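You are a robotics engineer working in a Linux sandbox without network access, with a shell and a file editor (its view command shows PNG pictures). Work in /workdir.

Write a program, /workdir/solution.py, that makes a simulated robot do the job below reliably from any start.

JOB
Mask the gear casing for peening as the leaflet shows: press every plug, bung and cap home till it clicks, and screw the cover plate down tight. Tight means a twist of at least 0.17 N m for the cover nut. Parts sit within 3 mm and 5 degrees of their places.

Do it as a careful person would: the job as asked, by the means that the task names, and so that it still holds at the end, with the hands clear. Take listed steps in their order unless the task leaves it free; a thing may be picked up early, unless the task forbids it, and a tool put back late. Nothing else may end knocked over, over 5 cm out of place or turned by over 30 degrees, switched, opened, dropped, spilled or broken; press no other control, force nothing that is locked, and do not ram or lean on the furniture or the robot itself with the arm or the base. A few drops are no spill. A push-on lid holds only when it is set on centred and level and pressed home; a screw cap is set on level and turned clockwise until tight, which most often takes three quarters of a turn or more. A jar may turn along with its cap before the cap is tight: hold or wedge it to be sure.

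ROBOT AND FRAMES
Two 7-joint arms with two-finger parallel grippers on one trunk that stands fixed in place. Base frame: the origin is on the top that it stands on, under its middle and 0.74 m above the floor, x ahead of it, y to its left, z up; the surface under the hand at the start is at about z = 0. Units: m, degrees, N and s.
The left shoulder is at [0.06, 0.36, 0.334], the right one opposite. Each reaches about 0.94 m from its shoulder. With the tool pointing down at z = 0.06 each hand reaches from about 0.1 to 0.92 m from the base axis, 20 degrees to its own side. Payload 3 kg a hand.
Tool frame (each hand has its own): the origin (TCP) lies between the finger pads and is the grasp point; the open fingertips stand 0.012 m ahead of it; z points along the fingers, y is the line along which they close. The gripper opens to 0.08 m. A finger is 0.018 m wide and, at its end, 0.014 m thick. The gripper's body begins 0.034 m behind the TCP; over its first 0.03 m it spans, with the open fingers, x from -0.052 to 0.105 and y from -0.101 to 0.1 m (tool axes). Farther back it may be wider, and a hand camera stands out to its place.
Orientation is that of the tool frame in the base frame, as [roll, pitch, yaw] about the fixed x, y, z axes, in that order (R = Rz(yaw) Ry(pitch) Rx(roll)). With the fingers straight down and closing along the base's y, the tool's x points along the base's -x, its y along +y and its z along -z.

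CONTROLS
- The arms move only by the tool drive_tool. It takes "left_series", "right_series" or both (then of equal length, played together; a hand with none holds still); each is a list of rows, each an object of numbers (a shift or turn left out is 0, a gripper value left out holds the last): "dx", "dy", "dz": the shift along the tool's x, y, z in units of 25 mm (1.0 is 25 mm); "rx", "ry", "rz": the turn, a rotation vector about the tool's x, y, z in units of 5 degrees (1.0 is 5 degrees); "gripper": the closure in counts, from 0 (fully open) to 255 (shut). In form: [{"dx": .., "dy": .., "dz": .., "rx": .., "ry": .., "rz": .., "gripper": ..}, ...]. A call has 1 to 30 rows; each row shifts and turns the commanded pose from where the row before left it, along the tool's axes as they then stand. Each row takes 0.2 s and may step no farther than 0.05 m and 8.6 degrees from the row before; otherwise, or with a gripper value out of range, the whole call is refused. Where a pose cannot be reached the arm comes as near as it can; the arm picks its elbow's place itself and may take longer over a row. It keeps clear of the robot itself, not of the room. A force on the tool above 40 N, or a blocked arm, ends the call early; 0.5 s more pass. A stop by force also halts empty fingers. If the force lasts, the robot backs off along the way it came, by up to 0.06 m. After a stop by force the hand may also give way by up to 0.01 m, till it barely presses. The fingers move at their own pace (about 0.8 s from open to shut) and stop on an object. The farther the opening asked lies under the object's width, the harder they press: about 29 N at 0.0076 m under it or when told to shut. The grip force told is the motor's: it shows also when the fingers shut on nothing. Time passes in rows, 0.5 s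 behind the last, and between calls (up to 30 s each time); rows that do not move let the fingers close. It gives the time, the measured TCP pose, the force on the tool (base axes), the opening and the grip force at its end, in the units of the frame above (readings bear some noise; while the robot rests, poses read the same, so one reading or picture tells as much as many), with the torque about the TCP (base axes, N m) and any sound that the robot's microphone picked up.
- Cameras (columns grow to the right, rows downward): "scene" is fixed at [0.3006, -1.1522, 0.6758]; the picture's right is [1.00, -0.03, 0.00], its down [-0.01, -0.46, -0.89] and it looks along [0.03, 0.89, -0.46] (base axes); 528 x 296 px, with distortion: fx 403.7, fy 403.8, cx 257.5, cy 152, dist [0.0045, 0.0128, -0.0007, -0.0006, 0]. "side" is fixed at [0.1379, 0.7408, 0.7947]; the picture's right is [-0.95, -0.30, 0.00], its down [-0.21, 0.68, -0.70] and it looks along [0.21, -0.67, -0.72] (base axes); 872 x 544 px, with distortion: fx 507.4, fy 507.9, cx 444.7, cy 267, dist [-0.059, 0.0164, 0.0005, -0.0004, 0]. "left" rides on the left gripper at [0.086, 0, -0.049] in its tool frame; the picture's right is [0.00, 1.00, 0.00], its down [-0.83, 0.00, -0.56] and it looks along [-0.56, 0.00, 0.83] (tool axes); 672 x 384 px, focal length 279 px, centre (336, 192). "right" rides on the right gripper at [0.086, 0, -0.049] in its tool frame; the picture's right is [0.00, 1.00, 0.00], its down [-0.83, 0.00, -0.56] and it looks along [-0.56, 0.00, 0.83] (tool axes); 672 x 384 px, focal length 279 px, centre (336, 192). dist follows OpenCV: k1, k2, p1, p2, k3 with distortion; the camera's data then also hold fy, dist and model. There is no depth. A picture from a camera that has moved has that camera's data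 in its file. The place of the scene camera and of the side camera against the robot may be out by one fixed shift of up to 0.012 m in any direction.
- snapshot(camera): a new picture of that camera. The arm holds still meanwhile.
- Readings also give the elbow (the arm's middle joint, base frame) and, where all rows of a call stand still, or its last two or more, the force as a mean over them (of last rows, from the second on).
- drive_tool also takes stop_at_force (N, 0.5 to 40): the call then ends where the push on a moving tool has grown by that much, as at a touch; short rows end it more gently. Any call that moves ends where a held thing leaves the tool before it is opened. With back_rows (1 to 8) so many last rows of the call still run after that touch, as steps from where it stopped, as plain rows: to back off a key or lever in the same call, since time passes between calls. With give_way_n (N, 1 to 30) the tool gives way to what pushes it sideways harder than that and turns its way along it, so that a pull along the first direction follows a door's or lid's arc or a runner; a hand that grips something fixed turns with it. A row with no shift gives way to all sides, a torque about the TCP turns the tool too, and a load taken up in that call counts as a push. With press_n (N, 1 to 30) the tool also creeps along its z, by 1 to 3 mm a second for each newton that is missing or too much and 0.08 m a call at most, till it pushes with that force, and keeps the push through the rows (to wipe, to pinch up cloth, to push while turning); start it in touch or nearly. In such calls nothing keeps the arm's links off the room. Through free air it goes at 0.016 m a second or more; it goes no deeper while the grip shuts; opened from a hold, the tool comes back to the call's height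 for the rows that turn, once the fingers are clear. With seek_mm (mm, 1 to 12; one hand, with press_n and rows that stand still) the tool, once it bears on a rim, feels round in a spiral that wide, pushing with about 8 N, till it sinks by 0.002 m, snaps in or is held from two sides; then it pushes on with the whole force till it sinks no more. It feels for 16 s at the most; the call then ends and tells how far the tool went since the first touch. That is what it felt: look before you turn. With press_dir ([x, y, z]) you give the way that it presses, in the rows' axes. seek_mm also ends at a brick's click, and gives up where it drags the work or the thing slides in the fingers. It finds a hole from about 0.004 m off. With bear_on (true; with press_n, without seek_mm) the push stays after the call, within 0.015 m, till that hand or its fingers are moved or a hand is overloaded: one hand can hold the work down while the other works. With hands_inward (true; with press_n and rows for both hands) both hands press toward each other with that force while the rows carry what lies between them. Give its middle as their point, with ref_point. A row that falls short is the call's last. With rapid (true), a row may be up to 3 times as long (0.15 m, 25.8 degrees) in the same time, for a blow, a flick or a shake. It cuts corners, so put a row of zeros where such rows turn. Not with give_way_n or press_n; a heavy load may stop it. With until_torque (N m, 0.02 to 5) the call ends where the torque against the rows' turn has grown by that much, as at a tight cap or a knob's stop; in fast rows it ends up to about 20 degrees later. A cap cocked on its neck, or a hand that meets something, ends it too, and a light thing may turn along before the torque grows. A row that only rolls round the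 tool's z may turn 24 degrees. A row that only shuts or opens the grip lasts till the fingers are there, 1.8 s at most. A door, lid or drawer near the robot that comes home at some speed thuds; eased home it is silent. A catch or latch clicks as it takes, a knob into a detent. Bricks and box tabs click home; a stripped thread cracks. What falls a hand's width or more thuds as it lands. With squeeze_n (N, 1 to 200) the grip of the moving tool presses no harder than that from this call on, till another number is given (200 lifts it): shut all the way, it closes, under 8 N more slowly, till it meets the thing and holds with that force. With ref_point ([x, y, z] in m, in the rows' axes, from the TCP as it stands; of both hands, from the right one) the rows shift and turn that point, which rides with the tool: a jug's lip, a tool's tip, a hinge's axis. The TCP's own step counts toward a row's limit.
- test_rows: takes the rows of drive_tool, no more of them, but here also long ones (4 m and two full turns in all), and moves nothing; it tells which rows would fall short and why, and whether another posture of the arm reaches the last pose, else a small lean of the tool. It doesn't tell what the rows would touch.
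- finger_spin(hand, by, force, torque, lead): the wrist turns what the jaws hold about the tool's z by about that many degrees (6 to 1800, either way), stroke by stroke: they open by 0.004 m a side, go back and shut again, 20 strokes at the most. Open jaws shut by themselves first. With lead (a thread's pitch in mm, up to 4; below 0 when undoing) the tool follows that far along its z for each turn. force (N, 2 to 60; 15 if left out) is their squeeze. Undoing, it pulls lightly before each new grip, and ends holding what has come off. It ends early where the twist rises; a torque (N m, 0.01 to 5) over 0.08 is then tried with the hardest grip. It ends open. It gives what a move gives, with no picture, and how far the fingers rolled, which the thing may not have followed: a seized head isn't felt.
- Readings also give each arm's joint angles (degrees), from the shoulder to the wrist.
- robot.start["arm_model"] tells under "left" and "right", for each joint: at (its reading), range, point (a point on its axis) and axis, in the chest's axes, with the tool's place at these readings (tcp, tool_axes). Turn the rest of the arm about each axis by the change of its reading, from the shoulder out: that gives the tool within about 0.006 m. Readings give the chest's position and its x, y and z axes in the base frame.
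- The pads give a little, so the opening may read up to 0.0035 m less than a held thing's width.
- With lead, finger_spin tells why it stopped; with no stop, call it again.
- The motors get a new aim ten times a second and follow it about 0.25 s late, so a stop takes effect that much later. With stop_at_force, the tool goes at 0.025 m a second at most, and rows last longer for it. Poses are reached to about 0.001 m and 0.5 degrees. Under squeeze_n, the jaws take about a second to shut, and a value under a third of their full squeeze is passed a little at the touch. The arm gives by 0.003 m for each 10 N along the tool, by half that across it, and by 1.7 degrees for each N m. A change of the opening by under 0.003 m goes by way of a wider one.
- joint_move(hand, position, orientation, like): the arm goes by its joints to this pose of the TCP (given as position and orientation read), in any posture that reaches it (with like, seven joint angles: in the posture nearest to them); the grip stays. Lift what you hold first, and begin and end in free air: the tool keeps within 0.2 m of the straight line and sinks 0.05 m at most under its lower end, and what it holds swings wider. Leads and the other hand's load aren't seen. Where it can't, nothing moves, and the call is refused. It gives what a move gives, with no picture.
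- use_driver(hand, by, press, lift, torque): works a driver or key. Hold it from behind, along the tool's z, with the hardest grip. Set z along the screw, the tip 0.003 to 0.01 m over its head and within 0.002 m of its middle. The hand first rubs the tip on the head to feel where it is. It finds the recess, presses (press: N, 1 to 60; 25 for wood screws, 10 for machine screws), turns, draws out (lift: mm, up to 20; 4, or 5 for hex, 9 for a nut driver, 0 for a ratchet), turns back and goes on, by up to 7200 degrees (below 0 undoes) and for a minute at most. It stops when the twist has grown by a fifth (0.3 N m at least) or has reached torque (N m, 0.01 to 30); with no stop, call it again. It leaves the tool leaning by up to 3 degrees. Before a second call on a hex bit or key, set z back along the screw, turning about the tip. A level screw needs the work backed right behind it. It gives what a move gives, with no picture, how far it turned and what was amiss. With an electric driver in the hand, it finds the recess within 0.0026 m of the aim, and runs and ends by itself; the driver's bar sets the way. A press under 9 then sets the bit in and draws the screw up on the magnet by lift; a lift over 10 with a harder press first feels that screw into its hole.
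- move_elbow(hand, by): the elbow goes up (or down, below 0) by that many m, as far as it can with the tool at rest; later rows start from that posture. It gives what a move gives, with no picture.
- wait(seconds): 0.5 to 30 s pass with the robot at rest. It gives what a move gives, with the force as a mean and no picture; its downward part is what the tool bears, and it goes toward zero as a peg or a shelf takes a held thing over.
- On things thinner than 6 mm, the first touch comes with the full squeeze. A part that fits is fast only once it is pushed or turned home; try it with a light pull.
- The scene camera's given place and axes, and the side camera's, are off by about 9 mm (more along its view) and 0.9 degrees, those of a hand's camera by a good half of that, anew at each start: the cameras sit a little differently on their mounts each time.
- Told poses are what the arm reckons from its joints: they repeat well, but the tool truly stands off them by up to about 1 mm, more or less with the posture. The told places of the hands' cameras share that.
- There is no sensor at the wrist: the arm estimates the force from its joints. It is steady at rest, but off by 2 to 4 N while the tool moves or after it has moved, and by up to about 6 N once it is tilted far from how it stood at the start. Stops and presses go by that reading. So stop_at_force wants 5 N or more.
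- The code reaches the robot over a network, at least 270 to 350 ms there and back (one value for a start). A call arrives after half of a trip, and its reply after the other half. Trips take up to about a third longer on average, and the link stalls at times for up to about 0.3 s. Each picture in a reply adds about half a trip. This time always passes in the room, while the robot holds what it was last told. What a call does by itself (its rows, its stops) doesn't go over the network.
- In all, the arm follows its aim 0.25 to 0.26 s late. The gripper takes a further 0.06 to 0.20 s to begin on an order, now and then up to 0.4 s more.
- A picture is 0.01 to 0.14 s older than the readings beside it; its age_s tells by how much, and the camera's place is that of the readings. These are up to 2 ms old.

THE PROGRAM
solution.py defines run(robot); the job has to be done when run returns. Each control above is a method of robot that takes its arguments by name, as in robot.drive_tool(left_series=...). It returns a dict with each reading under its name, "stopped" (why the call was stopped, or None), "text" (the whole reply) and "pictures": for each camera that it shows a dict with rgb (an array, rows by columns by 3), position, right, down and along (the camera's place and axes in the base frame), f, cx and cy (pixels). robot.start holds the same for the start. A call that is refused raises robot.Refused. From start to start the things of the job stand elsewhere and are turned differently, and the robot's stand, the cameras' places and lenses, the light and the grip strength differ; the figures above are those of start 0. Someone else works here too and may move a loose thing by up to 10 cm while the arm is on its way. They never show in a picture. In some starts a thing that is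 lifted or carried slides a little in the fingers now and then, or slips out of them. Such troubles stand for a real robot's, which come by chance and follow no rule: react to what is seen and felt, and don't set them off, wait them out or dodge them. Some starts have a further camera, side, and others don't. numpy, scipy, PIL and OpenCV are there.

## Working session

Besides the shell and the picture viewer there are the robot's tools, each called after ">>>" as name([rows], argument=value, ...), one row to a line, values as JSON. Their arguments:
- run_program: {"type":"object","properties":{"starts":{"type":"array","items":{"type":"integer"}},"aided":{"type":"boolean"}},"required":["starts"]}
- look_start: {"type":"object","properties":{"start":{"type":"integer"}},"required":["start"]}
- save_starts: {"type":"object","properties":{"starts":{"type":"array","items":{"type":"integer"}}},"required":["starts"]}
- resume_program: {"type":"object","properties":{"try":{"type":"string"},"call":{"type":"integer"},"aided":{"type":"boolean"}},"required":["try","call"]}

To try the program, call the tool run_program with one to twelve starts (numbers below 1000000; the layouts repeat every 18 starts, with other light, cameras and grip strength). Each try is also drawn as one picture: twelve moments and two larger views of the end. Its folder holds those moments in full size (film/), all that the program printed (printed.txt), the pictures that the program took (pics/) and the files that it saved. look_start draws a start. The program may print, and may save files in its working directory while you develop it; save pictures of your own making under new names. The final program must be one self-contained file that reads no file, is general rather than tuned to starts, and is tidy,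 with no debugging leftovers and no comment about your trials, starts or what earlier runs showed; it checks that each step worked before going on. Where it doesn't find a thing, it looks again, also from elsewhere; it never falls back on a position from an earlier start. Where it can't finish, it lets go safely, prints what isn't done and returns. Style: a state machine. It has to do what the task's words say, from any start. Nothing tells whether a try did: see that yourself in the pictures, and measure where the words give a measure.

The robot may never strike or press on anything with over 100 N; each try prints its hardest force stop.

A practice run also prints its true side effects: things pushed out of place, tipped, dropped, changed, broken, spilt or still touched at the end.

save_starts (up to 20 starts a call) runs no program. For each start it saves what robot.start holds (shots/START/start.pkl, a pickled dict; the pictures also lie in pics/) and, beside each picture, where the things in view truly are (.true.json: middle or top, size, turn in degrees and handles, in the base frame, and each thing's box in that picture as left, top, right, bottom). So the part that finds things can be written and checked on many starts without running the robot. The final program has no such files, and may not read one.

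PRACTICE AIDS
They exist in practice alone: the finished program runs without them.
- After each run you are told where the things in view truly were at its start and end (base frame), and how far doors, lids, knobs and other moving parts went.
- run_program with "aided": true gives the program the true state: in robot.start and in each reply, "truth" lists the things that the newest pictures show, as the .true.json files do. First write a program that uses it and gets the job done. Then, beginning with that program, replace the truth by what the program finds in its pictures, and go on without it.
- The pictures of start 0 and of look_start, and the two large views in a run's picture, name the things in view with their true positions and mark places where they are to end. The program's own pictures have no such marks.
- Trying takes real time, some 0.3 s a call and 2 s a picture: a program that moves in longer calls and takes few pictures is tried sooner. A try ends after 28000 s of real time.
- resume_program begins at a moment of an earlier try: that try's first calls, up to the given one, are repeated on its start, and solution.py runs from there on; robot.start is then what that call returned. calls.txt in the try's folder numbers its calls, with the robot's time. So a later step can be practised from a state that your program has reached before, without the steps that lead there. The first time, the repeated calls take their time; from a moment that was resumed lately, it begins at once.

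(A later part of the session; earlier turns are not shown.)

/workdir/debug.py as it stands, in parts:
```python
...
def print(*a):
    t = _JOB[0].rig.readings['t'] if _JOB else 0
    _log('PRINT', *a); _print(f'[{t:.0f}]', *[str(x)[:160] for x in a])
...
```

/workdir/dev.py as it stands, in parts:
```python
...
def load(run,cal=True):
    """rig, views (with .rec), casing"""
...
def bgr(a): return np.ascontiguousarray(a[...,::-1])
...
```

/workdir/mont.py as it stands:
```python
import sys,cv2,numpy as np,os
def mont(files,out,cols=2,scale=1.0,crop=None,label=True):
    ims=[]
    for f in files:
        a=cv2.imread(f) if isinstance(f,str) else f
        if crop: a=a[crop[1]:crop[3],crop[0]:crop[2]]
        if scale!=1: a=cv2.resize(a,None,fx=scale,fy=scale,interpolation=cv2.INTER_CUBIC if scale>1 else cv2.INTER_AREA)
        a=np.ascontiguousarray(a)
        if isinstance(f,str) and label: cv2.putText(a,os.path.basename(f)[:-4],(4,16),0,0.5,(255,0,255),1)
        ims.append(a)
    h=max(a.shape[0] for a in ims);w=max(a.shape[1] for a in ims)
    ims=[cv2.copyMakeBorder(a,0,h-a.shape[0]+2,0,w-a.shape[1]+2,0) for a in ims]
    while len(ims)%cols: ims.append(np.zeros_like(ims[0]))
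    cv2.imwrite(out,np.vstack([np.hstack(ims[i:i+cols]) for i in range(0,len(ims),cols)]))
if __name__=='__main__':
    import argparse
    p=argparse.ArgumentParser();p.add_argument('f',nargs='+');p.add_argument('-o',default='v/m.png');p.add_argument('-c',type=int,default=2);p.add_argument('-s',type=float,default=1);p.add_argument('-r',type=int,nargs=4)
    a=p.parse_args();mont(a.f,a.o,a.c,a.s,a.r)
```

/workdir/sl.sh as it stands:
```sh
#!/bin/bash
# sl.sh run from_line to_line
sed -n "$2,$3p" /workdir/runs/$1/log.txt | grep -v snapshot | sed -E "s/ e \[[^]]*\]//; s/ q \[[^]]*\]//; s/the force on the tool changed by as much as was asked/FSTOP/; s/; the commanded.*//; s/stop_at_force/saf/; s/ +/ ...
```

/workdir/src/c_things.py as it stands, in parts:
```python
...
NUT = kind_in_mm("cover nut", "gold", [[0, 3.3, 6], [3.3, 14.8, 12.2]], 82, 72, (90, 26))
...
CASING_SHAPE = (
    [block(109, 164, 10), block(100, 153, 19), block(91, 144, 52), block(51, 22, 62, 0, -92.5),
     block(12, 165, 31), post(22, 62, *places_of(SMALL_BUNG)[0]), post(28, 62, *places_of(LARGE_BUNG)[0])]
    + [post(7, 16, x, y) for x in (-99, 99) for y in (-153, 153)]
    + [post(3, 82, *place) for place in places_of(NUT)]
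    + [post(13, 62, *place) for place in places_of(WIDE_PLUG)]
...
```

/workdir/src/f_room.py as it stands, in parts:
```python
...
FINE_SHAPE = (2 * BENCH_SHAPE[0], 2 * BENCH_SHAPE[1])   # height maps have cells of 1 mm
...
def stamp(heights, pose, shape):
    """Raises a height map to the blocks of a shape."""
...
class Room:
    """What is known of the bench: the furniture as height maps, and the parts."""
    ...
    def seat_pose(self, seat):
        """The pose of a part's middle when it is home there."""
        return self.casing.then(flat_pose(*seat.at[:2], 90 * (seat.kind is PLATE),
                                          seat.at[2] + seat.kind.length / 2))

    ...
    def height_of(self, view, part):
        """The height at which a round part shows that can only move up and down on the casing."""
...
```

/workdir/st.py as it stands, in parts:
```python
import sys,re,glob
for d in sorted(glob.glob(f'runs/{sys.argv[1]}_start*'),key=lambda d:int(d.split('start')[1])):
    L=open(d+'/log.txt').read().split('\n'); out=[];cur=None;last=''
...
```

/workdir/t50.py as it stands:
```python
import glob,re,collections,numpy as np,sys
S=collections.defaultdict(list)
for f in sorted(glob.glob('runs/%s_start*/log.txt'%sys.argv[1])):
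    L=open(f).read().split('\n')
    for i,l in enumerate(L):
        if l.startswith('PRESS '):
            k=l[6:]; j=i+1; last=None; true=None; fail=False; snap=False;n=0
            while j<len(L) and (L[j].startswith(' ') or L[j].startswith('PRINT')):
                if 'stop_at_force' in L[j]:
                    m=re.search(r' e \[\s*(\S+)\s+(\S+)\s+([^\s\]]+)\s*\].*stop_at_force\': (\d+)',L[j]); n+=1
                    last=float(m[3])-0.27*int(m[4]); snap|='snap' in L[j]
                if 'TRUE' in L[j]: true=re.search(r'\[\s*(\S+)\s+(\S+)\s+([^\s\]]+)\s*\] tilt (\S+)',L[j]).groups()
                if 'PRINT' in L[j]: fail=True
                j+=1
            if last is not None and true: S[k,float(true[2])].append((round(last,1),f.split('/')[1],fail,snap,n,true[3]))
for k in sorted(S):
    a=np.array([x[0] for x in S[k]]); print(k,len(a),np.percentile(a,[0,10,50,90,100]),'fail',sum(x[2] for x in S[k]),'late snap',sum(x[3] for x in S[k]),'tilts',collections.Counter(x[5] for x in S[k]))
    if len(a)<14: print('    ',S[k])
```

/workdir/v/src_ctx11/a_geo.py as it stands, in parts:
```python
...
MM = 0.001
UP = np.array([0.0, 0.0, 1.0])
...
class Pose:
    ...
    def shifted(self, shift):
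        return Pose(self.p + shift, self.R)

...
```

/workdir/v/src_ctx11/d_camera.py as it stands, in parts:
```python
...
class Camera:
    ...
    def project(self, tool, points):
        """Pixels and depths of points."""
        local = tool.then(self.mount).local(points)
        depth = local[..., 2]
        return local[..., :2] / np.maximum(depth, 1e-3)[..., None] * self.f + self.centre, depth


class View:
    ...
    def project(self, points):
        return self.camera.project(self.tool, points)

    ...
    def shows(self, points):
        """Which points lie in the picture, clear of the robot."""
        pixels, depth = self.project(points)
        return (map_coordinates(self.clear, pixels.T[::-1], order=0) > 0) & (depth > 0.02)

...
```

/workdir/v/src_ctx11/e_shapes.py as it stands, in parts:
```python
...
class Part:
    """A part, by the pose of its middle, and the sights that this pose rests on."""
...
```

>>> run_program(starts=[100,110,111,112,113,114,115,116,117,119], aided=true)

```text
start 100: the program ran to its end; ended at 1172 s after 524 calls; force stops 0; side effects: none; picture: runs/028_start100/film.png
truly, at the start (base frame, m): cover plate middle [0.285, -0.292, 0.009], turned 178.0 degrees; small plug middle [0.465, 0.294, 0.017], turned -8.0 degrees; small plug middle [0.499, 0.232, 0.017], turned 176.0 degrees; small plug middle [0.464, 0.211, 0.017], turned -11.0 degrees; small plug middle [0.449, 0.441, 0.017], turned 166.0 degrees; small plug middle [0.327, 0.483, 0.017], turned 135.0 degrees; small plug middle [0.199, 0.293, 0.017], turned 120.0 degrees; wide plug middle [0.479, 0.048, 0.017], turned -116.0 degrees; wide plug middle [0.238, 0.437, 0.011], turned -100.0 degrees; large bung middle [0.542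, -0.234, 0.017], turned -155.0 degrees; small bung middle [0.221, -0.194, 0.017], turned -101.0 degrees; stud cap middle [0.383, -0.309, 0.015], turned 0.0 degrees; stud cap middle [0.473, -0.256, 0.015], turned -155.0 degrees; stud cap middle [0.534, -0.307, 0.011], turned -144.0 degrees; stud cap middle [0.09, -0.049, 0.011], turned -118.0 degrees; cover nut middle [0.43, -0.444, 0.008], turned 79.0 degrees
truly, at the end (base frame, m): cover plate middle [0.34, -0.024, 0.067], turned -90.0 degrees; small plug middle [0.413, -0.058, 0.069], turned -9.0 degrees; small plug middle [0.268, 0.196, 0.069], turned 166.0 degrees; small plug middle [0.414, 0.09, 0.069], turned -56.0 degrees; small plug middle [0.267, -0.058, 0.069], turned 106.0 degrees; small plug middle [0.412, 0.196, 0.069], turned 75.0 degrees; small plug middle [0.266, 0.09, 0.069], turned 149.0 degrees; wide plug middle [0.317, 0.196, 0.069], turned -160.0 degrees; wide plug middle [0.363, 0.196, 0.069], turned -56.0 degrees; large bung middle [0.34, 0.136, 0.069], turned -176.0 degrees; small bung middle [0.34, 0.056, 0.069], turned -101.0 degrees; stud cap middle [0.27, 0.032, 0.067], turned 27.0 degrees; stud cap middle [0.41, 0.143, 0.067], turned -66.0 degrees; stud cap middle [0.27, 0.143, 0.067], turned -22.0 degrees; stud cap middle [0.41, 0.032, 0.067], turned -119.0 degrees; cover nut middle [0.374, -0.024, 0.079], turned 90.0 degrees
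[482] Halted in carry: stopped in row 1 (right hand): the held thing left the tool; the commanded pose is now the measured one
[484] The large bung has left the fingers.
[922] The small plug has left the fingers.
[1172] The casing is masked.
tilts

start 110: the program ran to its end; ended at 1326 s after 537 calls; force stops 0; side effects: none; picture: runs/028_start110/film.png
truly, at the start (base frame, m): cover plate middle [0.32, -0.065, 0.009], turned -84.0 degrees; small plug middle [0.456, 0.556, 0.029], turned -102.0 degrees; small plug middle [0.429, 0.486, 0.029], turned -77.0 degrees; small plug middle [0.297, 0.455, 0.017], turned -158.0 degrees; small plug middle [0.336, 0.653, 0.008], turned -176.0 degrees; small plug middle [0.414, 0.624, 0.029], turned -12.0 degrees; small plug middle [0.468, 0.599, 0.017], turned 134.0 degrees; wide plug middle [0.474, 0.377, 0.011], turned -133.0 degrees; wide plug middle [0.385, 0.663, 0.017], turned 41.0 degrees; large bung middle [0.46, -0.027, 0.021], turned 178.0 degrees; small bung middle [0.46, -0.144, 0.021], turned 73.0 degrees; stud cap middle [0.482, 0.183, 0.011], turned -41.0 degrees; stud cap middle [0.192, -0.027, 0.011], turned 54.0 degrees; stud cap middle [0.211, -0.212, 0.011], turned 39.0 degrees; stud cap middle [0.38, -0.013, 0.015], turned -148.0 degrees; cover nut middle [0.083, 0.115, 0.008], turned 28.0 degrees
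truly, at the end (base frame, m): cover plate middle [0.341, 0.177, 0.067], turned -90.0 degrees; small plug middle [0.267, 0.142, 0.069], turned -87.0 degrees; small plug middle [0.412, 0.396, 0.069], turned -107.0 degrees; small plug middle [0.414, 0.29, 0.069], turned 145.0 degrees; small plug middle [0.413, 0.142, 0.069], turned -156.0 degrees; small plug middle [0.266, 0.29, 0.069], turned -87.0 degrees; small plug middle [0.268, 0.396, 0.069], turned 57.0 degrees; wide plug middle [0.317, 0.397, 0.069], turned -85.0 degrees; wide plug middle [0.363, 0.396, 0.069], turned 41.0 degrees; large bung middle [0.34, 0.336, 0.069], turned 148.0 degrees; small bung middle [0.34, 0.256, 0.069], turned 73.0 degrees; stud cap middle [0.41, 0.343, 0.067], turned -25.0 degrees; stud cap middle [0.27, 0.232, 0.067], turned -22.0 degrees; stud cap middle [0.41, 0.232, 0.067], turned 22.0 degrees; stud cap middle [0.27, 0.343, 0.067], turned -133.0 degrees; cover nut middle [0.374, 0.176, 0.079], turned -124.0 degrees
[139] The cover plate has left the fingers.
[892] The stud cap doesn't lie as planned.
[1325] The casing is masked.
tilts wideplu:3

start 111: the program ran to its end; ended at 1150 s after 498 calls; force stops 0; side effects: none; picture: runs/028_start111/film.png
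truly, at the start (base frame, m): cover plate middle [0.242, -0.143, 0.009], turned 131.0 degrees; small plug middle [0.187, 0.179, 0.027], turned 84.0 degrees; small plug middle [0.203, 0.464, 0.017], turned -131.0 degrees; small plug middle [0.157, 0.1, 0.017], turned 15.0 degrees; small plug middle [0.464, 0.39, 0.017], turned 135.0 degrees; small plug middle [0.411, 0.429, 0.017], turned -11.0 degrees; small plug middle [0.222, 0.297, 0.017], turned 57.0 degrees; wide plug middle [0.334, 0.348, 0.029], turned 141.0 degrees; wide plug middle [0.403, 0.479, 0.017], turned -179.0 degrees; large bung middle [0.335, -0.369, 0.017], turned 160.0 degrees; small bung middle [0.326, -0.189, 0.021], turned -90.0 degrees; stud cap middle [0.433, 0.122, 0.011], turned -176.0 degrees; stud cap middle [0.465, -0.167, 0.011], turned 44.0 degrees; stud cap middle [0.081, -0.043, 0.011], turned 115.0 degrees; stud cap middle [0.333, -0.096, 0.015], turned 25.0 degrees; cover nut middle [0.575, -0.256, 0.008], turned 7.0 degrees
truly, at the end (base frame, m): cover plate middle [0.29, 0.027, 0.067], turned 90.0 degrees; small plug middle [0.364, 0.14, 0.069], turned 84.0 degrees; small plug middle [0.218, 0.246, 0.069], turned 126.0 degrees; small plug middle [0.216, 0.14, 0.069], turned -45.0 degrees; small plug middle [0.217, -0.008, 0.069], turned 120.0 degrees; small plug middle [0.362, 0.246, 0.069], turned -41.0 degrees; small plug middle [0.363, -0.008, 0.069], turned -33.0 degrees; wide plug middle [0.267, 0.246, 0.069], turned 171.0 degrees; wide plug middle [0.313, 0.246, 0.069], turned 136.0 degrees; large bung middle [0.29, 0.186, 0.069], turned 175.0 degrees; small bung middle [0.29, 0.106, 0.069], turned -108.0 degrees; stud cap middle [0.22, 0.082, 0.067], turned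 -123.0 degrees; stud cap middle [0.36, 0.193, 0.067], turned 30.0 degrees; stud cap middle [0.36, 0.082, 0.067], turned 131.0 degrees; stud cap middle [0.22, 0.193, 0.067], turned 130.0 degrees; cover nut middle [0.324, 0.026, 0.079], turned 25.0 degrees
[117] The cover plate doesn't lie as planned.
[1150] The casing is masked.
tilts

start 112: the program ran to its end; ended at 1168 s after 493 calls; force stops 0; side effects: none; picture: runs/028_start112/film.png
truly, at the start (base frame, m): cover plate middle [0.296, -0.302, 0.005], turned 96.0 degrees; small plug middle [0.343, 0.586, 0.008], turned 179.0 degrees; small plug middle [0.33, 0.423, 0.029], turned -68.0 degrees; small plug middle [0.286, 0.637, 0.017], turned 59.0 degrees; small plug middle [0.438, 0.562, 0.017], turned 146.0 degrees; small plug middle [0.431, 0.243, 0.017], turned -10.0 degrees; small plug middle [0.376, 0.428, 0.017], turned 138.0 degrees; wide plug middle [0.154, 0.486, 0.017], turned 108.0 degrees; wide plug middle [0.471, 0.457, 0.017], turned -112.0 degrees; large bung middle [0.378, -0.094, 0.021], turned -168.0 degrees; small bung middle [0.165, 0.049, 0.017], turned 48.0 degrees; stud cap middle [0.442, 0.088, 0.011], turned -94.0 degrees; stud cap middle [0.141, -0.156, 0.011], turned 164.0 degrees; stud cap middle [0.201, -0.162, 0.015], turned 156.0 degrees; stud cap middle [0.288, 0.042, 0.011], turned 157.0 degrees; cover nut middle [0.47, -0.067, 0.008], turned -18.0 degrees
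truly, at the end (base frame, m): cover plate middle [0.29, 0.127, 0.067], turned 90.0 degrees; small plug middle [0.363, 0.092, 0.069], turned -131.0 degrees; small plug middle [0.364, 0.24, 0.069], turned -113.0 degrees; small plug middle [0.218, 0.346, 0.069], turned 44.0 degrees; small plug middle [0.217, 0.092, 0.069], turned -4.0 degrees; small plug middle [0.216, 0.24, 0.069], turned 6.0 degrees; small plug middle [0.362, 0.346, 0.069], turned 108.0 degrees; wide plug middle [0.267, 0.346, 0.069], turned 59.0 degrees; wide plug middle [0.313, 0.346, 0.069], turned 143.0 degrees; large bung middle [0.29, 0.286, 0.069], turned -138.0 degrees; small bung middle [0.29, 0.206, 0.069], turned -57.0 degrees; stud cap middle [0.22, 0.182, 0.067], turned -110.0 degrees; stud cap middle [0.36, 0.293, 0.067], turned 179.0 degrees; stud cap middle [0.36, 0.182, 0.067], turned 156.0 degrees; stud cap middle [0.22, 0.293, 0.067], turned -114.0 degrees; cover nut middle [0.256, 0.126, 0.079], turned -61.0 degrees
[593] Halted in carry: stopped (left hand): the held thing left the tool; the commanded pose is now the measured one
[593] The wide plug has left the fingers.
[1168] The casing is masked.
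tilts

start 113: the program ran to its end; ended at 1310 s after 527 calls; force stops 0; side effects: none; picture: runs/028_start113/film.png
truly, at the start (base frame, m): cover plate middle [0.305, -0.117, 0.009], turned 1.0 degrees; small plug middle [0.44, 0.529, 0.017], turned -73.0 degrees; small plug middle [0.218, 0.268, 0.01], turned -72.0 degrees; small plug middle [0.27, 0.589, 0.017], turned 127.0 degrees; small plug middle [0.237, 0.506, 0.017], turned 18.0 degrees; small plug middle [0.202, 0.34, 0.017], turned 178.0 degrees; small plug middle [0.17, 0.263, 0.008], turned 97.0 degrees; wide plug middle [0.482, 0.497, 0.017], turned 167.0 degrees; wide plug middle [0.472, 0.351, 0.011], turned 152.0 degrees; large bung middle [0.165, 0.005, 0.017], turned 97.0 degrees; small bung middle [0.444, -0.196, 0.021], turned 91.0 degrees; stud cap middle [0.146, -0.089, 0.011], turned -103.0 degrees; stud cap middle [0.512, 0.024, 0.011], turned -79.0 degrees; stud cap middle [0.466, 0.256, 0.011], turned 19.0 degrees; stud cap middle [0.294, -0.249, 0.015], turned 26.0 degrees; cover nut middle [0.394, -0.302, 0.008], turned 69.0 degrees
truly, at the end (base frame, m): cover plate middle [0.34, 0.077, 0.067], turned 90.0 degrees; small plug middle [0.413, 0.042, 0.069], turned -176.0 degrees; small plug middle [0.267, 0.042, 0.069], turned 134.0 degrees; small plug middle [0.414, 0.19, 0.069], turned 53.0 degrees; small plug middle [0.412, 0.296, 0.069], turned -29.0 degrees; small plug middle [0.266, 0.19, 0.069], turned -167.0 degrees; small plug middle [0.268, 0.296, 0.069], turned 162.0 degrees; wide plug middle [0.363, 0.296, 0.069], turned 137.0 degrees; wide plug middle [0.317, 0.296, 0.069], turned -5.0 degrees; large bung middle [0.34, 0.236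, 0.069], turned -38.0 degrees; small bung middle [0.34, 0.156, 0.069], turned 76.0 degrees; stud cap middle [0.27, 0.132, 0.067], turned -41.0 degrees; stud cap middle [0.27, 0.243, 0.067], turned -78.0 degrees; stud cap middle [0.41, 0.243, 0.067], turned -40.0 degrees; stud cap middle [0.41, 0.132, 0.067], turned 86.0 degrees; cover nut middle [0.306, 0.076, 0.079], turned 127.0 degrees
[1310] The casing is masked.
tilts

start 114: the program ran to its end; ended at 1113 s after 466 calls; force stops 0; side effects: none; picture: runs/028_start114/film.png
truly, at the start (base frame, m): cover plate middle [0.443, -0.296, 0.009], turned 12.0 degrees; small plug middle [0.202, 0.241, 0.017], turned -63.0 degrees; small plug middle [0.345, 0.258, 0.029], turned -7.0 degrees; small plug middle [0.461, 0.34, 0.017], turned -141.0 degrees; small plug middle [0.465, 0.007, 0.017], turned 145.0 degrees; small plug middle [0.271, 0.292, 0.029], turned -113.0 degrees; small plug middle [0.487, 0.088, 0.017], turned 83.0 degrees; wide plug middle [0.404, 0.27, 0.029], turned 41.0 degrees; wide plug middle [0.413, 0.143, 0.017], turned 30.0 degrees; large bung middle [0.498, -0.198, 0.017], turned -178.0 degrees; small bung middle [0.194, -0.33, 0.017], turned 85.0 degrees; stud cap middle [0.129, -0.196, 0.011], turned -140.0 degrees; stud cap middle [0.458, -0.417, 0.015], turned 113.0 degrees; stud cap middle [0.264, -0.422, 0.015], turned -88.0 degrees; stud cap middle [0.374, -0.212, 0.011], turned 84.0 degrees; cover nut middle [0.577, -0.268, 0.008], turned 66.0 degrees
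truly, at the end (base frame, m): cover plate middle [0.341, -0.124, 0.067], turned 90.0 degrees; small plug middle [0.266, -0.01, 0.069], turned -92.0 degrees; small plug middle [0.267, -0.158, 0.069], turned -111.0 degrees; small plug middle [0.413, -0.158, 0.069], turned 126.0 degrees; small plug middle [0.268, 0.096, 0.069], turned 161.0 degrees; small plug middle [0.412, 0.096, 0.069], turned -125.0 degrees; small plug middle [0.414, -0.01, 0.069], turned 98.0 degrees; wide plug middle [0.363, 0.096, 0.069], turned 40.0 degrees; wide plug middle [0.317, 0.096, 0.069], turned -14.0 degrees; large bung middle [0.34, 0.036, 0.069], turned -178.0 degrees; small bung middle [0.34, -0.044, 0.069], turned 41.0 degrees; stud cap middle [0.27, 0.043, 0.067], turned 147.0 degrees; stud cap middle [0.41, -0.068, 0.067], turned 113.0 degrees; stud cap middle [0.27, -0.068, 0.067], turned -13.0 degrees; stud cap middle [0.41, 0.043, 0.067], turned 128.0 degrees; cover nut middle [0.306, -0.124, 0.079], turned 146.0 degrees
[146] The cover plate has shifted in the fingers.
[1112] The casing is masked.
tilts smallpl:2

start 115: the program ran to its end; ended at 1180 s after 516 calls; force stops 0; side effects: none; picture: runs/028_start115/film.png
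truly, at the start (base frame, m): cover plate middle [0.304, -0.246, 0.009], turned -105.0 degrees; small plug middle [0.316, 0.481, 0.017], turned -165.0 degrees; small plug middle [0.201, 0.199, 0.008], turned 93.0 degrees; small plug middle [0.512, 0.08, 0.017], turned -152.0 degrees; small plug middle [0.487, 0.22, 0.017], turned -155.0 degrees; small plug middle [0.338, 0.347, 0.02], turned -143.0 degrees; small plug middle [0.246, 0.278, 0.017], turned -66.0 degrees; wide plug middle [0.428, 0.294, 0.029], turned -150.0 degrees; wide plug middle [0.499, 0.29, 0.017], turned 149.0 degrees; large bung middle [0.497, -0.014, 0.017], turned -88.0 degrees; small bung middle [0.554, -0.289, 0.017], turned -137.0 degrees; stud cap middle [0.532, -0.221, 0.011], turned -16.0 degrees; stud cap middle [0.144, -0.118, 0.011], turned 67.0 degrees; stud cap middle [0.258, -0.31, 0.015], turned -171.0 degrees; stud cap middle [0.443, -0.319, 0.015], turned -70.0 degrees; cover nut middle [0.171, -0.032, 0.008], turned -124.0 degrees
truly, at the end (base frame, m): cover plate middle [0.339, -0.023, 0.067], turned -90.0 degrees; small plug middle [0.413, -0.058, 0.069], turned 123.0 degrees; small plug middle [0.266, 0.09, 0.069], turned -159.0 degrees; small plug middle [0.414, 0.09, 0.069], turned -151.0 degrees; small plug middle [0.268, 0.196, 0.069], turned -140.0 degrees; small plug middle [0.267, -0.058, 0.069], turned -40.0 degrees; small plug middle [0.412, 0.196, 0.069], turned -141.0 degrees; wide plug middle [0.363, 0.196, 0.069], turned -180.0 degrees; wide plug middle [0.317, 0.196, 0.069], turned 149.0 degrees; large bung middle [0.34, 0.136, 0.069], turned -112.0 degrees; small bung middle [0.34, 0.056, 0.069], turned -123.0 degrees; stud cap middle [0.27, 0.143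, 0.067], turned -14.0 degrees; stud cap middle [0.27, 0.032, 0.067], turned 113.0 degrees; stud cap middle [0.41, 0.143, 0.069], turned -172.0 degrees; stud cap middle [0.41, 0.032, 0.067], turned -50.0 degrees; cover nut middle [0.306, -0.024, 0.079], turned -165.0 degrees
[482] Halted in carry: stopped (right hand): the held thing left the tool; the commanded pose is now the measured one
[482] The large bung has left the fingers.
[1180] The casing is masked.
tilts smallpl:2

start 116: the program ran to its end; ended at 1257 s after 554 calls; force stops 0; side effects: none; picture: runs/028_start116/film.png
truly, at the start (base frame, m): cover plate middle [0.299, -0.302, 0.009], turned -160.0 degrees; small plug middle [0.385, 0.287, 0.029], turned 1.0 degrees; small plug middle [0.209, 0.275, 0.017], turned 88.0 degrees; small plug middle [0.508, 0.303, 0.017], turned -99.0 degrees; small plug middle [0.386, 0.245, 0.017], turned -163.0 degrees; small plug middle [0.511, 0.115, 0.017], turned -144.0 degrees; small plug middle [0.249, 0.477, 0.017], turned 104.0 degrees; wide plug middle [0.496, 0.208, 0.017], turned 126.0 degrees; wide plug middle [0.494, 0.395, 0.017], turned -167.0 degrees; large bung middle [0.392, -0.177, 0.021], turned -17.0 degrees; small bung middle [0.183, 0.061, 0.017], turned -9.0 degrees; stud cap middle [0.176, -0.119, 0.011], turned 178.0 degrees; stud cap middle [0.375, -0.409, 0.011], turned -71.0 degrees; stud cap middle [0.133, -0.246, 0.011], turned -175.0 degrees; stud cap middle [0.51, -0.139, 0.011], turned -32.0 degrees; cover nut middle [0.225, -0.315, 0.01], turned -66.0 degrees
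truly, at the end (base frame, m): cover plate middle [0.339, -0.023, 0.067], turned -90.0 degrees; small plug middle [0.266, 0.09, 0.069], turned -44.0 degrees; small plug middle [0.412, 0.196, 0.069], turned -8.0 degrees; small plug middle [0.413, -0.058, 0.069], turned -174.0 degrees; small plug middle [0.268, 0.196, 0.069], turned 149.0 degrees; small plug middle [0.414, 0.09, 0.069], turned -168.0 degrees; small plug middle [0.267, -0.058, 0.069], turned 66.0 degrees; wide plug middle [0.317, 0.196, 0.069], turned 141.0 degrees; wide plug middle [0.363, 0.196, 0.069], turned 163.0 degrees; large bung middle [0.34, 0.136, 0.069], turned 28.0 degrees; small bung middle [0.34, 0.056, 0.069], turned -9.0 degrees; stud cap middle [0.41, 0.143, 0.067], turned -93.0 degrees; stud cap middle [0.27, 0.143, 0.067], turned -56.0 degrees; stud cap middle [0.27, 0.032, 0.067], turned 49.0 degrees; stud cap middle [0.41, 0.032, 0.067], turned -12.0 degrees; cover nut middle [0.306, -0.024, 0.079], turned -137.0 degrees
[128] The cover plate has left the fingers.
[212] The cover plate has left the fingers.
[1144] Halted in carry: stopped (left hand): the held thing left the tool; the commanded pose is now the measured one
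[1144] The small plug has left the fingers.
[1257] The casing is masked.
tilts smallpl:2

start 117: the program ran to its end; ended at 1295 s after 570 calls; force stops 0; side effects: none; picture: runs/028_start117/film.png
truly, at the start (base frame, m): cover plate middle [0.298, -0.1, 0.009], turned 6.0 degrees; small plug middle [0.413, 0.36, 0.017], turned -35.0 degrees; small plug middle [0.235, 0.233, 0.027], turned -113.0 degrees; small plug middle [0.213, 0.296, 0.017], turned -140.0 degrees; small plug middle [0.484, 0.412, 0.017], turned 29.0 degrees; small plug middle [0.508, 0.109, 0.017], turned 62.0 degrees; wide plug middle [0.383, 0.569, 0.017], turned 119.0 degrees; wide plug middle [0.255, 0.487, 0.017], turned 13.0 degrees; large bung middle [0.401, -0.334, 0.017], turned 11.0 degrees; small bung middle [0.33, -0.2, 0.021], turned -94.0 degrees; stud cap middle [0.171, -0.191, 0.011], turned 60.0 degrees; stud cap middle [0.17, -0.131, 0.011], turned 67.0 degrees; stud cap middle [0.389, -0.196, 0.015], turned -95.0 degrees; stud cap middle [0.593, -0.131, 0.011], turned -11.0 degrees; cover nut middle [0.181, 0.069, 0.008], turned -149.0 degrees; cover nut middle [0.406, -0.02, 0.008], turned -91.0 degrees
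truly, at the end (base frame, m): cover plate middle [0.339, 0.076, 0.067], turned 90.0 degrees; small plug middle [0.412, 0.296, 0.069], turned -66.0 degrees; small plug middle [0.266, 0.19, 0.069], turned -113.0 degrees; small plug middle [0.414, 0.19, 0.069], turned 127.0 degrees; small plug middle [0.268, 0.296, 0.069], turned 175.0 degrees; small plug middle [0.267, 0.042, 0.069], turned 14.0 degrees; small plug middle [0.413, 0.042, 0.069], turned 46.0 degrees; wide plug middle [0.317, 0.296, 0.069], turned 59.0 degrees; wide plug middle [0.363, 0.296, 0.069], turned 13.0 degrees; large bung middle [0.34, 0.236, 0.069], turned -4.0 degrees; small bung middle [0.34, 0.156, 0.069], turned -94.0 degrees; stud cap middle [0.41, 0.243, 0.067], turned 61.0 degrees; stud cap middle [0.27, 0.132, 0.067], turned 98.0 degrees; stud cap middle [0.41, 0.132, 0.067], turned -95.0 degrees; stud cap middle [0.27, 0.243, 0.067], turned -27.0 degrees; cover nut middle [0.374, 0.076, 0.079], turned 76.0 degrees
[186] The cover nut has left the fingers.
[278] The cover nut didn't stay on its seat.
[1169] Halted in carry: stopped (left hand): the held thing left the tool; the commanded pose is now the measured one
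[1169] The small plug has left the fingers.
[1295] The casing is masked.
tilts smallpl:2 smallpl:2

start 119: the program ran to its end; ended at 1318 s after 514 calls; force stops 0; side effects: none; picture: runs/028_start119/film.png
truly, at the start (base frame, m): cover plate middle [0.292, -0.315, 0.009], turned 0.0 degrees; small plug middle [0.495, 0.253, 0.017], turned 163.0 degrees; small plug middle [0.428, 0.345, 0.008], turned -17.0 degrees; small plug middle [0.302, 0.365, 0.017], turned -47.0 degrees; small plug middle [0.368, 0.39, 0.017], turned 48.0 degrees; small plug middle [0.276, 0.255, 0.012], turned -73.0 degrees; small plug middle [0.359, 0.154, 0.017], turned 165.0 degrees; wide plug middle [0.47, 0.139, 0.017], turned 6.0 degrees; wide plug middle [0.46, 0.27, 0.011], turned 90.0 degrees; large bung middle [0.502, -0.154, 0.017], turned -93.0 degrees; small bung middle [0.581, -0.298, 0.017], turned -178.0 degrees; stud cap middle [0.492, 0.045, 0.011], turned -119.0 degrees; stud cap middle [0.17, -0.08, 0.011], turned 52.0 degrees; stud cap middle [0.356, -0.319, 0.015], turned -119.0 degrees; stud cap middle [0.227, -0.417, 0.011], turned 112.0 degrees; cover nut middle [0.44, -0.421, 0.012], turned 170.0 degrees
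truly, at the end (base frame, m): cover plate middle [0.339, -0.124, 0.067], turned 90.0 degrees; small plug middle [0.413, -0.158, 0.069], turned 164.0 degrees; small plug middle [0.412, 0.096, 0.069], turned 93.0 degrees; small plug middle [0.268, 0.096, 0.069], turned -106.0 degrees; small plug middle [0.266, -0.01, 0.069], turned 18.0 degrees; small plug middle [0.267, -0.158, 0.069], turned 14.0 degrees; small plug middle [0.414, -0.01, 0.069], turned 135.0 degrees; wide plug middle [0.317, 0.096, 0.069], turned 7.0 degrees; wide plug middle [0.363, 0.096, 0.069], turned -79.0 degrees; large bung middle [0.34, 0.036, 0.069], turned -78.0 degrees; small bung middle [0.34, -0.044, 0.069], turned -133.0 degrees; stud cap middle [0.41, -0.068, 0.067], turned -105.0 degrees; stud cap middle [0.41, 0.043, 0.067], turned 66.0 degrees; stud cap middle [0.27, -0.068, 0.067], turned -104.0 degrees; stud cap middle [0.27, 0.043, 0.067], turned -128.0 degrees; cover nut middle [0.374, -0.124, 0.079], turned -164.0 degrees
[1318] The casing is masked.
tilts smallpl:2
```

```bash
cd /workdir; ls runs/028_start116 runs/028_start116/film; grep -n "" runs/028_start116/log.txt | sed -n '/CHOOSE/,$p' | head -1; n=$(grep -n "^APPROACH cover plate" runs/028_start116/log.txt | head -1 | cut -d: -f1); ./sl.sh 028_start116 $((n-2)) $((n+14)); for n in $(grep -n "^GRIP cover plate" runs/028_start116/log.txt | tail -2| cut -d: -f1); do ./sl.sh 028_start116 $((n-3)) $((n+8)); done
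```

```text
runs/028_start116:
cal.pkl
calls.txt
film
film.png
log.txt
pics
printed.txt
solution.py
start.pkl
views.pkl

runs/028_start116/film:
00_0s.png
01_44s.png
02_88s.png
03_151s.png
04_226s.png
05_323s.png
06_405s.png
07_557s.png
08_763s.png
09_944s.png
10_1106s.png
11_1257s.png
57:CHOOSE 
CHOOSE 
 plan left cover plate [299.3 -301.6 8.5] t0 -> [339.9 -23.4 67. ] cost 3.2 1.0 0.5 th0 o0.0 z13.6 w14 cpu 0.4
APPROACH cover plate
 51 t117.5 joint l [298.7 -301.4 149.8] d2 F [1.3 1.3 1.2] g80.1/0 
 52 t119.1 drive4 l [299.7 -301.9 67.1] F [0. -1.3 2.6] g59.9/0 
 plan left cover plate [299.4 -302.2 8.7] t0 -> [339.9 -23.4 67. ] cost 3.1 0.8 0.6 th0 o0.0 z13.6 w14 cpu 0.3
 TRUE [299. -302. 9.] tilt 0 tool est [299.4 -302.2 8.7]
GRIP cover plate
 54 t123.9 drive15 l [299.2 -301.9 17.7] F [0.5 -0.5 1.8] g59.9/0 {'saf': 10}
 55 t125.7 drive1 l [299.2 -301.8 17.7] F [-0.6 -0.5 2. ] g45.4/35 
 56 t127.9 drive6 l [299.7 -301.2 152. ] F [-0.7 0.2 0.4] g0.0/24 STOP 6 (left): the held thing left the tool
PRINT The cover plate has left the fingers.
 57 t129.8 drive2 l [299.7 -301.2 151.7] F [-0.2 0.7 0.5] g54.3/0 
 TRUE [299. -300. 9.] tilt 0 tool est 
SEARCH 
 58 t132.4 joint l [345.2 60.5 199.9] d3 F [-0.2 0. 0.9] g54.3/0 
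 plan left cover plate [298.8 -300.3 7.8] t0 -> [339.9 -23.4 67. ] cost 3.2 0.5 0.5 th0 o0.0 z15.1 w18 cpu 0.4
 TRUE [299. -300. 9.] tilt 0 tool est [298.8 -300.3 7.8]
GRIP cover plate
 95 t207.4 drive15 l [298.8 -300.4 18.5] F [0.3 -0.7 1. ] g64.4/0 {'saf': 10}
 96 t209.3 drive1 l [298.8 -300.4 18.4] F [0.4 -0.5 0.8] g45.4/35 
 97 t211.7 drive6 l [298.7 -299.5 149.7] F [1.6 -0.8 2. ] g0.0/24 STOP 6 (left): the held thing left the tool
PRINT The cover plate has left the fingers.
 98 t213.6 drive2 l [298.7 -299.6 149.8] F [1.4 -0.7 1.3] g54.3/0 
 TRUE [300. -300. 9.] tilt 0 tool est 
SEARCH 
 99 t218.7 joint l [345.2 60.5 200.6] d0 F [-0.3 -0.7 1.3] g54.3/0 
 plan left cover plate [300.6 -300. 8.7] t0 -> [339.9 -23.4 67. ] cost 3.1 0.8 0.6 th0 o0.0 z13.6 w14 cpu 0.4
 TRUE [300. -300. 9.] tilt 0 tool est [300.6 -300. 8.7]
GRIP cover plate
 138 t299.6 drive15 l [300.8 -299.9 17.8] F [0. -1. 2.5] g60.5/0 {'saf': 10}
 139 t301.7 drive1 l [300.8 -299.9 17.9] F [-0.4 -0.5 2.2] g45.4/35 
 140 t303.8 drive6 l [300.2 -299.3 151.2] F [-0.6 -1.4 0.1] g45.4/35 
 held [-0.1 -0. 9.1] lean 0.2 0.0 
 TRUE [301. -299. 142.] tilt 0 tool [-0. 0.9 9.2] est 
CARRY cover plate
 141 t306.4 joint l [339.9 -22.7 150. ] d2 F [0.8 -0.4 0.2] g45.4/35 
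 142 t307.9 drive3 l [339.6 -23.5 110.5] F [-0.3 -1.2 0.6] g45.4/35 
```

View /workdir/runs/028_start116/film.png

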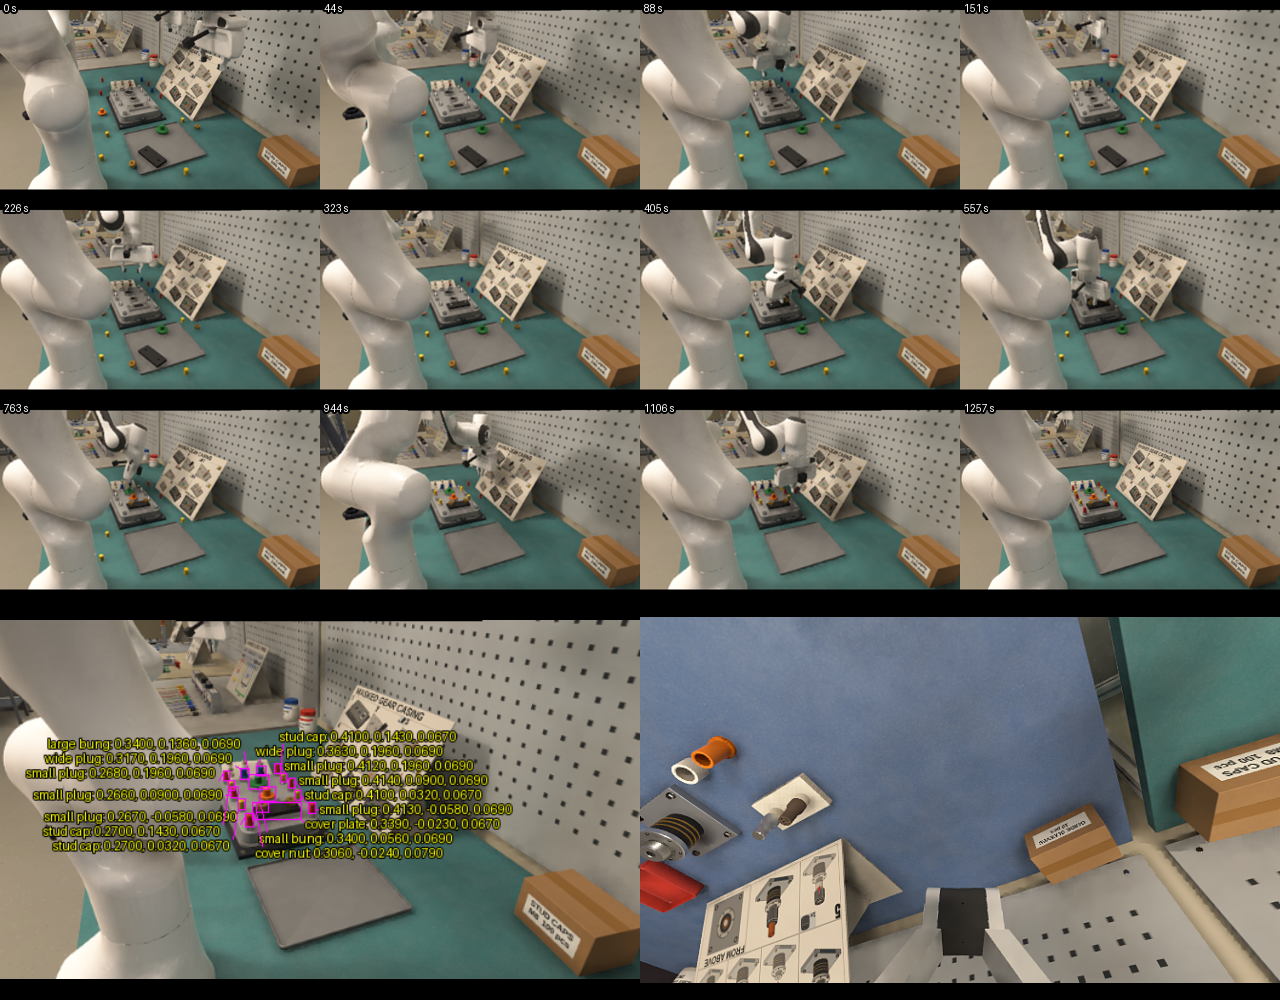

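```bash
cd /workdir && cat > t51.py <<'E'
# both nuts in the last inspect views
from dev import *
import sys
ims=[]
for run in sorted(os.path.basename(d) for d in glob.glob(f'runs/{sys.argv[1]}_start*')):
    rig,V,casing=load(run)
    room=Room(); room.casing=casing; room.ground=np.zeros(FINE_SHAPE,np.float32); stamp(room.ground,casing,CASING_SHAPE); room.floor=cv2.morphologyEx(room.ground, cv2.MORPH_OPEN, np.ones((27, 27), np.uint8))
    idx=[j for j,r in enumerate(V.recs) if r['state']=='inspect'][-2:]
    out=[]
    for s in room.seats[1:3]:
        home=room.seat_pose(s)
        out.append([round((room.height_of(V[j],Part(NUT,home.shifted(UP*3*MM)))-home.p[2])*1000,1) for j in idx])
    print(run,out)
    v=max((V[j] for j in idx),key=lambda v:-v.project(room.seat_pose(room.seats[0]).p)[1]*0+v.shows(np.array([room.seat_pose(s).p for s in room.seats])).sum())
    px=v.project(casing.p+UP*0.06)[0]
    a=cv2.resize(cv2.getRectSubPix(bgr(v.rgb),(400,300),(float(np.clip(px[0],200,472)),float(np.clip(px[1],150,234)))),None,fx=1,fy=1); cv2.putText(a,run,(5,15),0,0.5,(0,255,255)); ims.append(a)
while len(ims)%4: ims.append(ims[0]*0)
cv2.imwrite('v/a.png',np.vstack([np.hstack(ims[i:i+4]) for i in range(0,len(ims),4)]))
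E
OMP_NUM_THREADS=1 python3 t51.py 028; python3 t50.py 028 | cut -c1-200
```

```text
028_start100 [[np.float64(-0.1), np.float64(2.6)], [np.float64(3.0), np.float64(-0.2)]]
028_start110 [[np.float64(0.4), np.float64(1.4)], [np.float64(2.9), np.float64(-1.0)]]
028_start111 [[np.float64(0.2), np.float64(2.9)], [np.float64(3.0), np.float64(-0.6)]]
028_start112 [[np.float64(1.0), np.float64(4.9)], [np.float64(3.0), np.float64(0.0)]]
028_start113 [[np.float64(0.2), np.float64(1.1)], [np.float64(-0.4), np.float64(-1.4)]]
028_start114 [[np.float64(0.7), np.float64(4.5)], [np.float64(3.0), np.float64(-0.2)]]
028_start115 [[np.float64(0.6), np.float64(2.4)], [np.float64(0.1), np.float64(-1.0)]]
028_start116 [[np.float64(0.6), np.float64(6.0)], [np.float64(3.0), np.float64(0.5)]]
028_start117 [[np.float64(-0.5), np.float64(0.7)], [np.float64(0.5), np.float64(-0.6)]]
028_start119 [[np.float64(1.1), np.float64(1.9)], [np.float64(3.0), np.float64(-0.8)]]
('large bung', 69.0) 10 [-0.2   0.16  0.7   0.91  1.  ] fail 0 late snap 1 tilts Counter({'0': 10})
     [(0.8, '028_start100', False, True, 1, '0'), (0.4, '028_start110', False, False, 1, '0'), (0.6, '028_start111', False, False, 1, '0'), (0.9, '028_start112', False, False, 2, '0'), (0.2, '028_star
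('small bung', 69.0) 10 [-0.1   0.17  0.7   1.    1.  ] fail 0 late snap 0 tilts Counter({'0': 10})
     [(0.8, '028_start100', False, False, 1, '0'), (0.5, '028_start110', False, False, 1, '0'), (0.6, '028_start111', False, False, 1, '0'), (1.0, '028_start112', False, False, 2, '0'), (0.2, '028_sta
('small plug', 69.0) 59 [-0.9  -0.02  0.4   0.82  1.3 ] fail 0 late snap 0 tilts Counter({'0': 43, '1': 10, '2': 6})
('stud cap', 67.0) 39 [-0.6  -0.06  0.6   0.9   1.1 ] fail 0 late snap 3 tilts Counter({'0': 39})
('stud cap', 69.0) 1 [1.6 1.6 1.6 1.6 1.6] fail 0 late snap 0 tilts Counter({'0': 1})
     [(1.6, '028_start115', False, False, 2, '0')]
('wide plug', 69.0) 20 [-0.9   0.14  0.55  0.9   1.  ] fail 0 late snap 0 tilts Counter({'0': 15, '1': 4, '3': 1})
```

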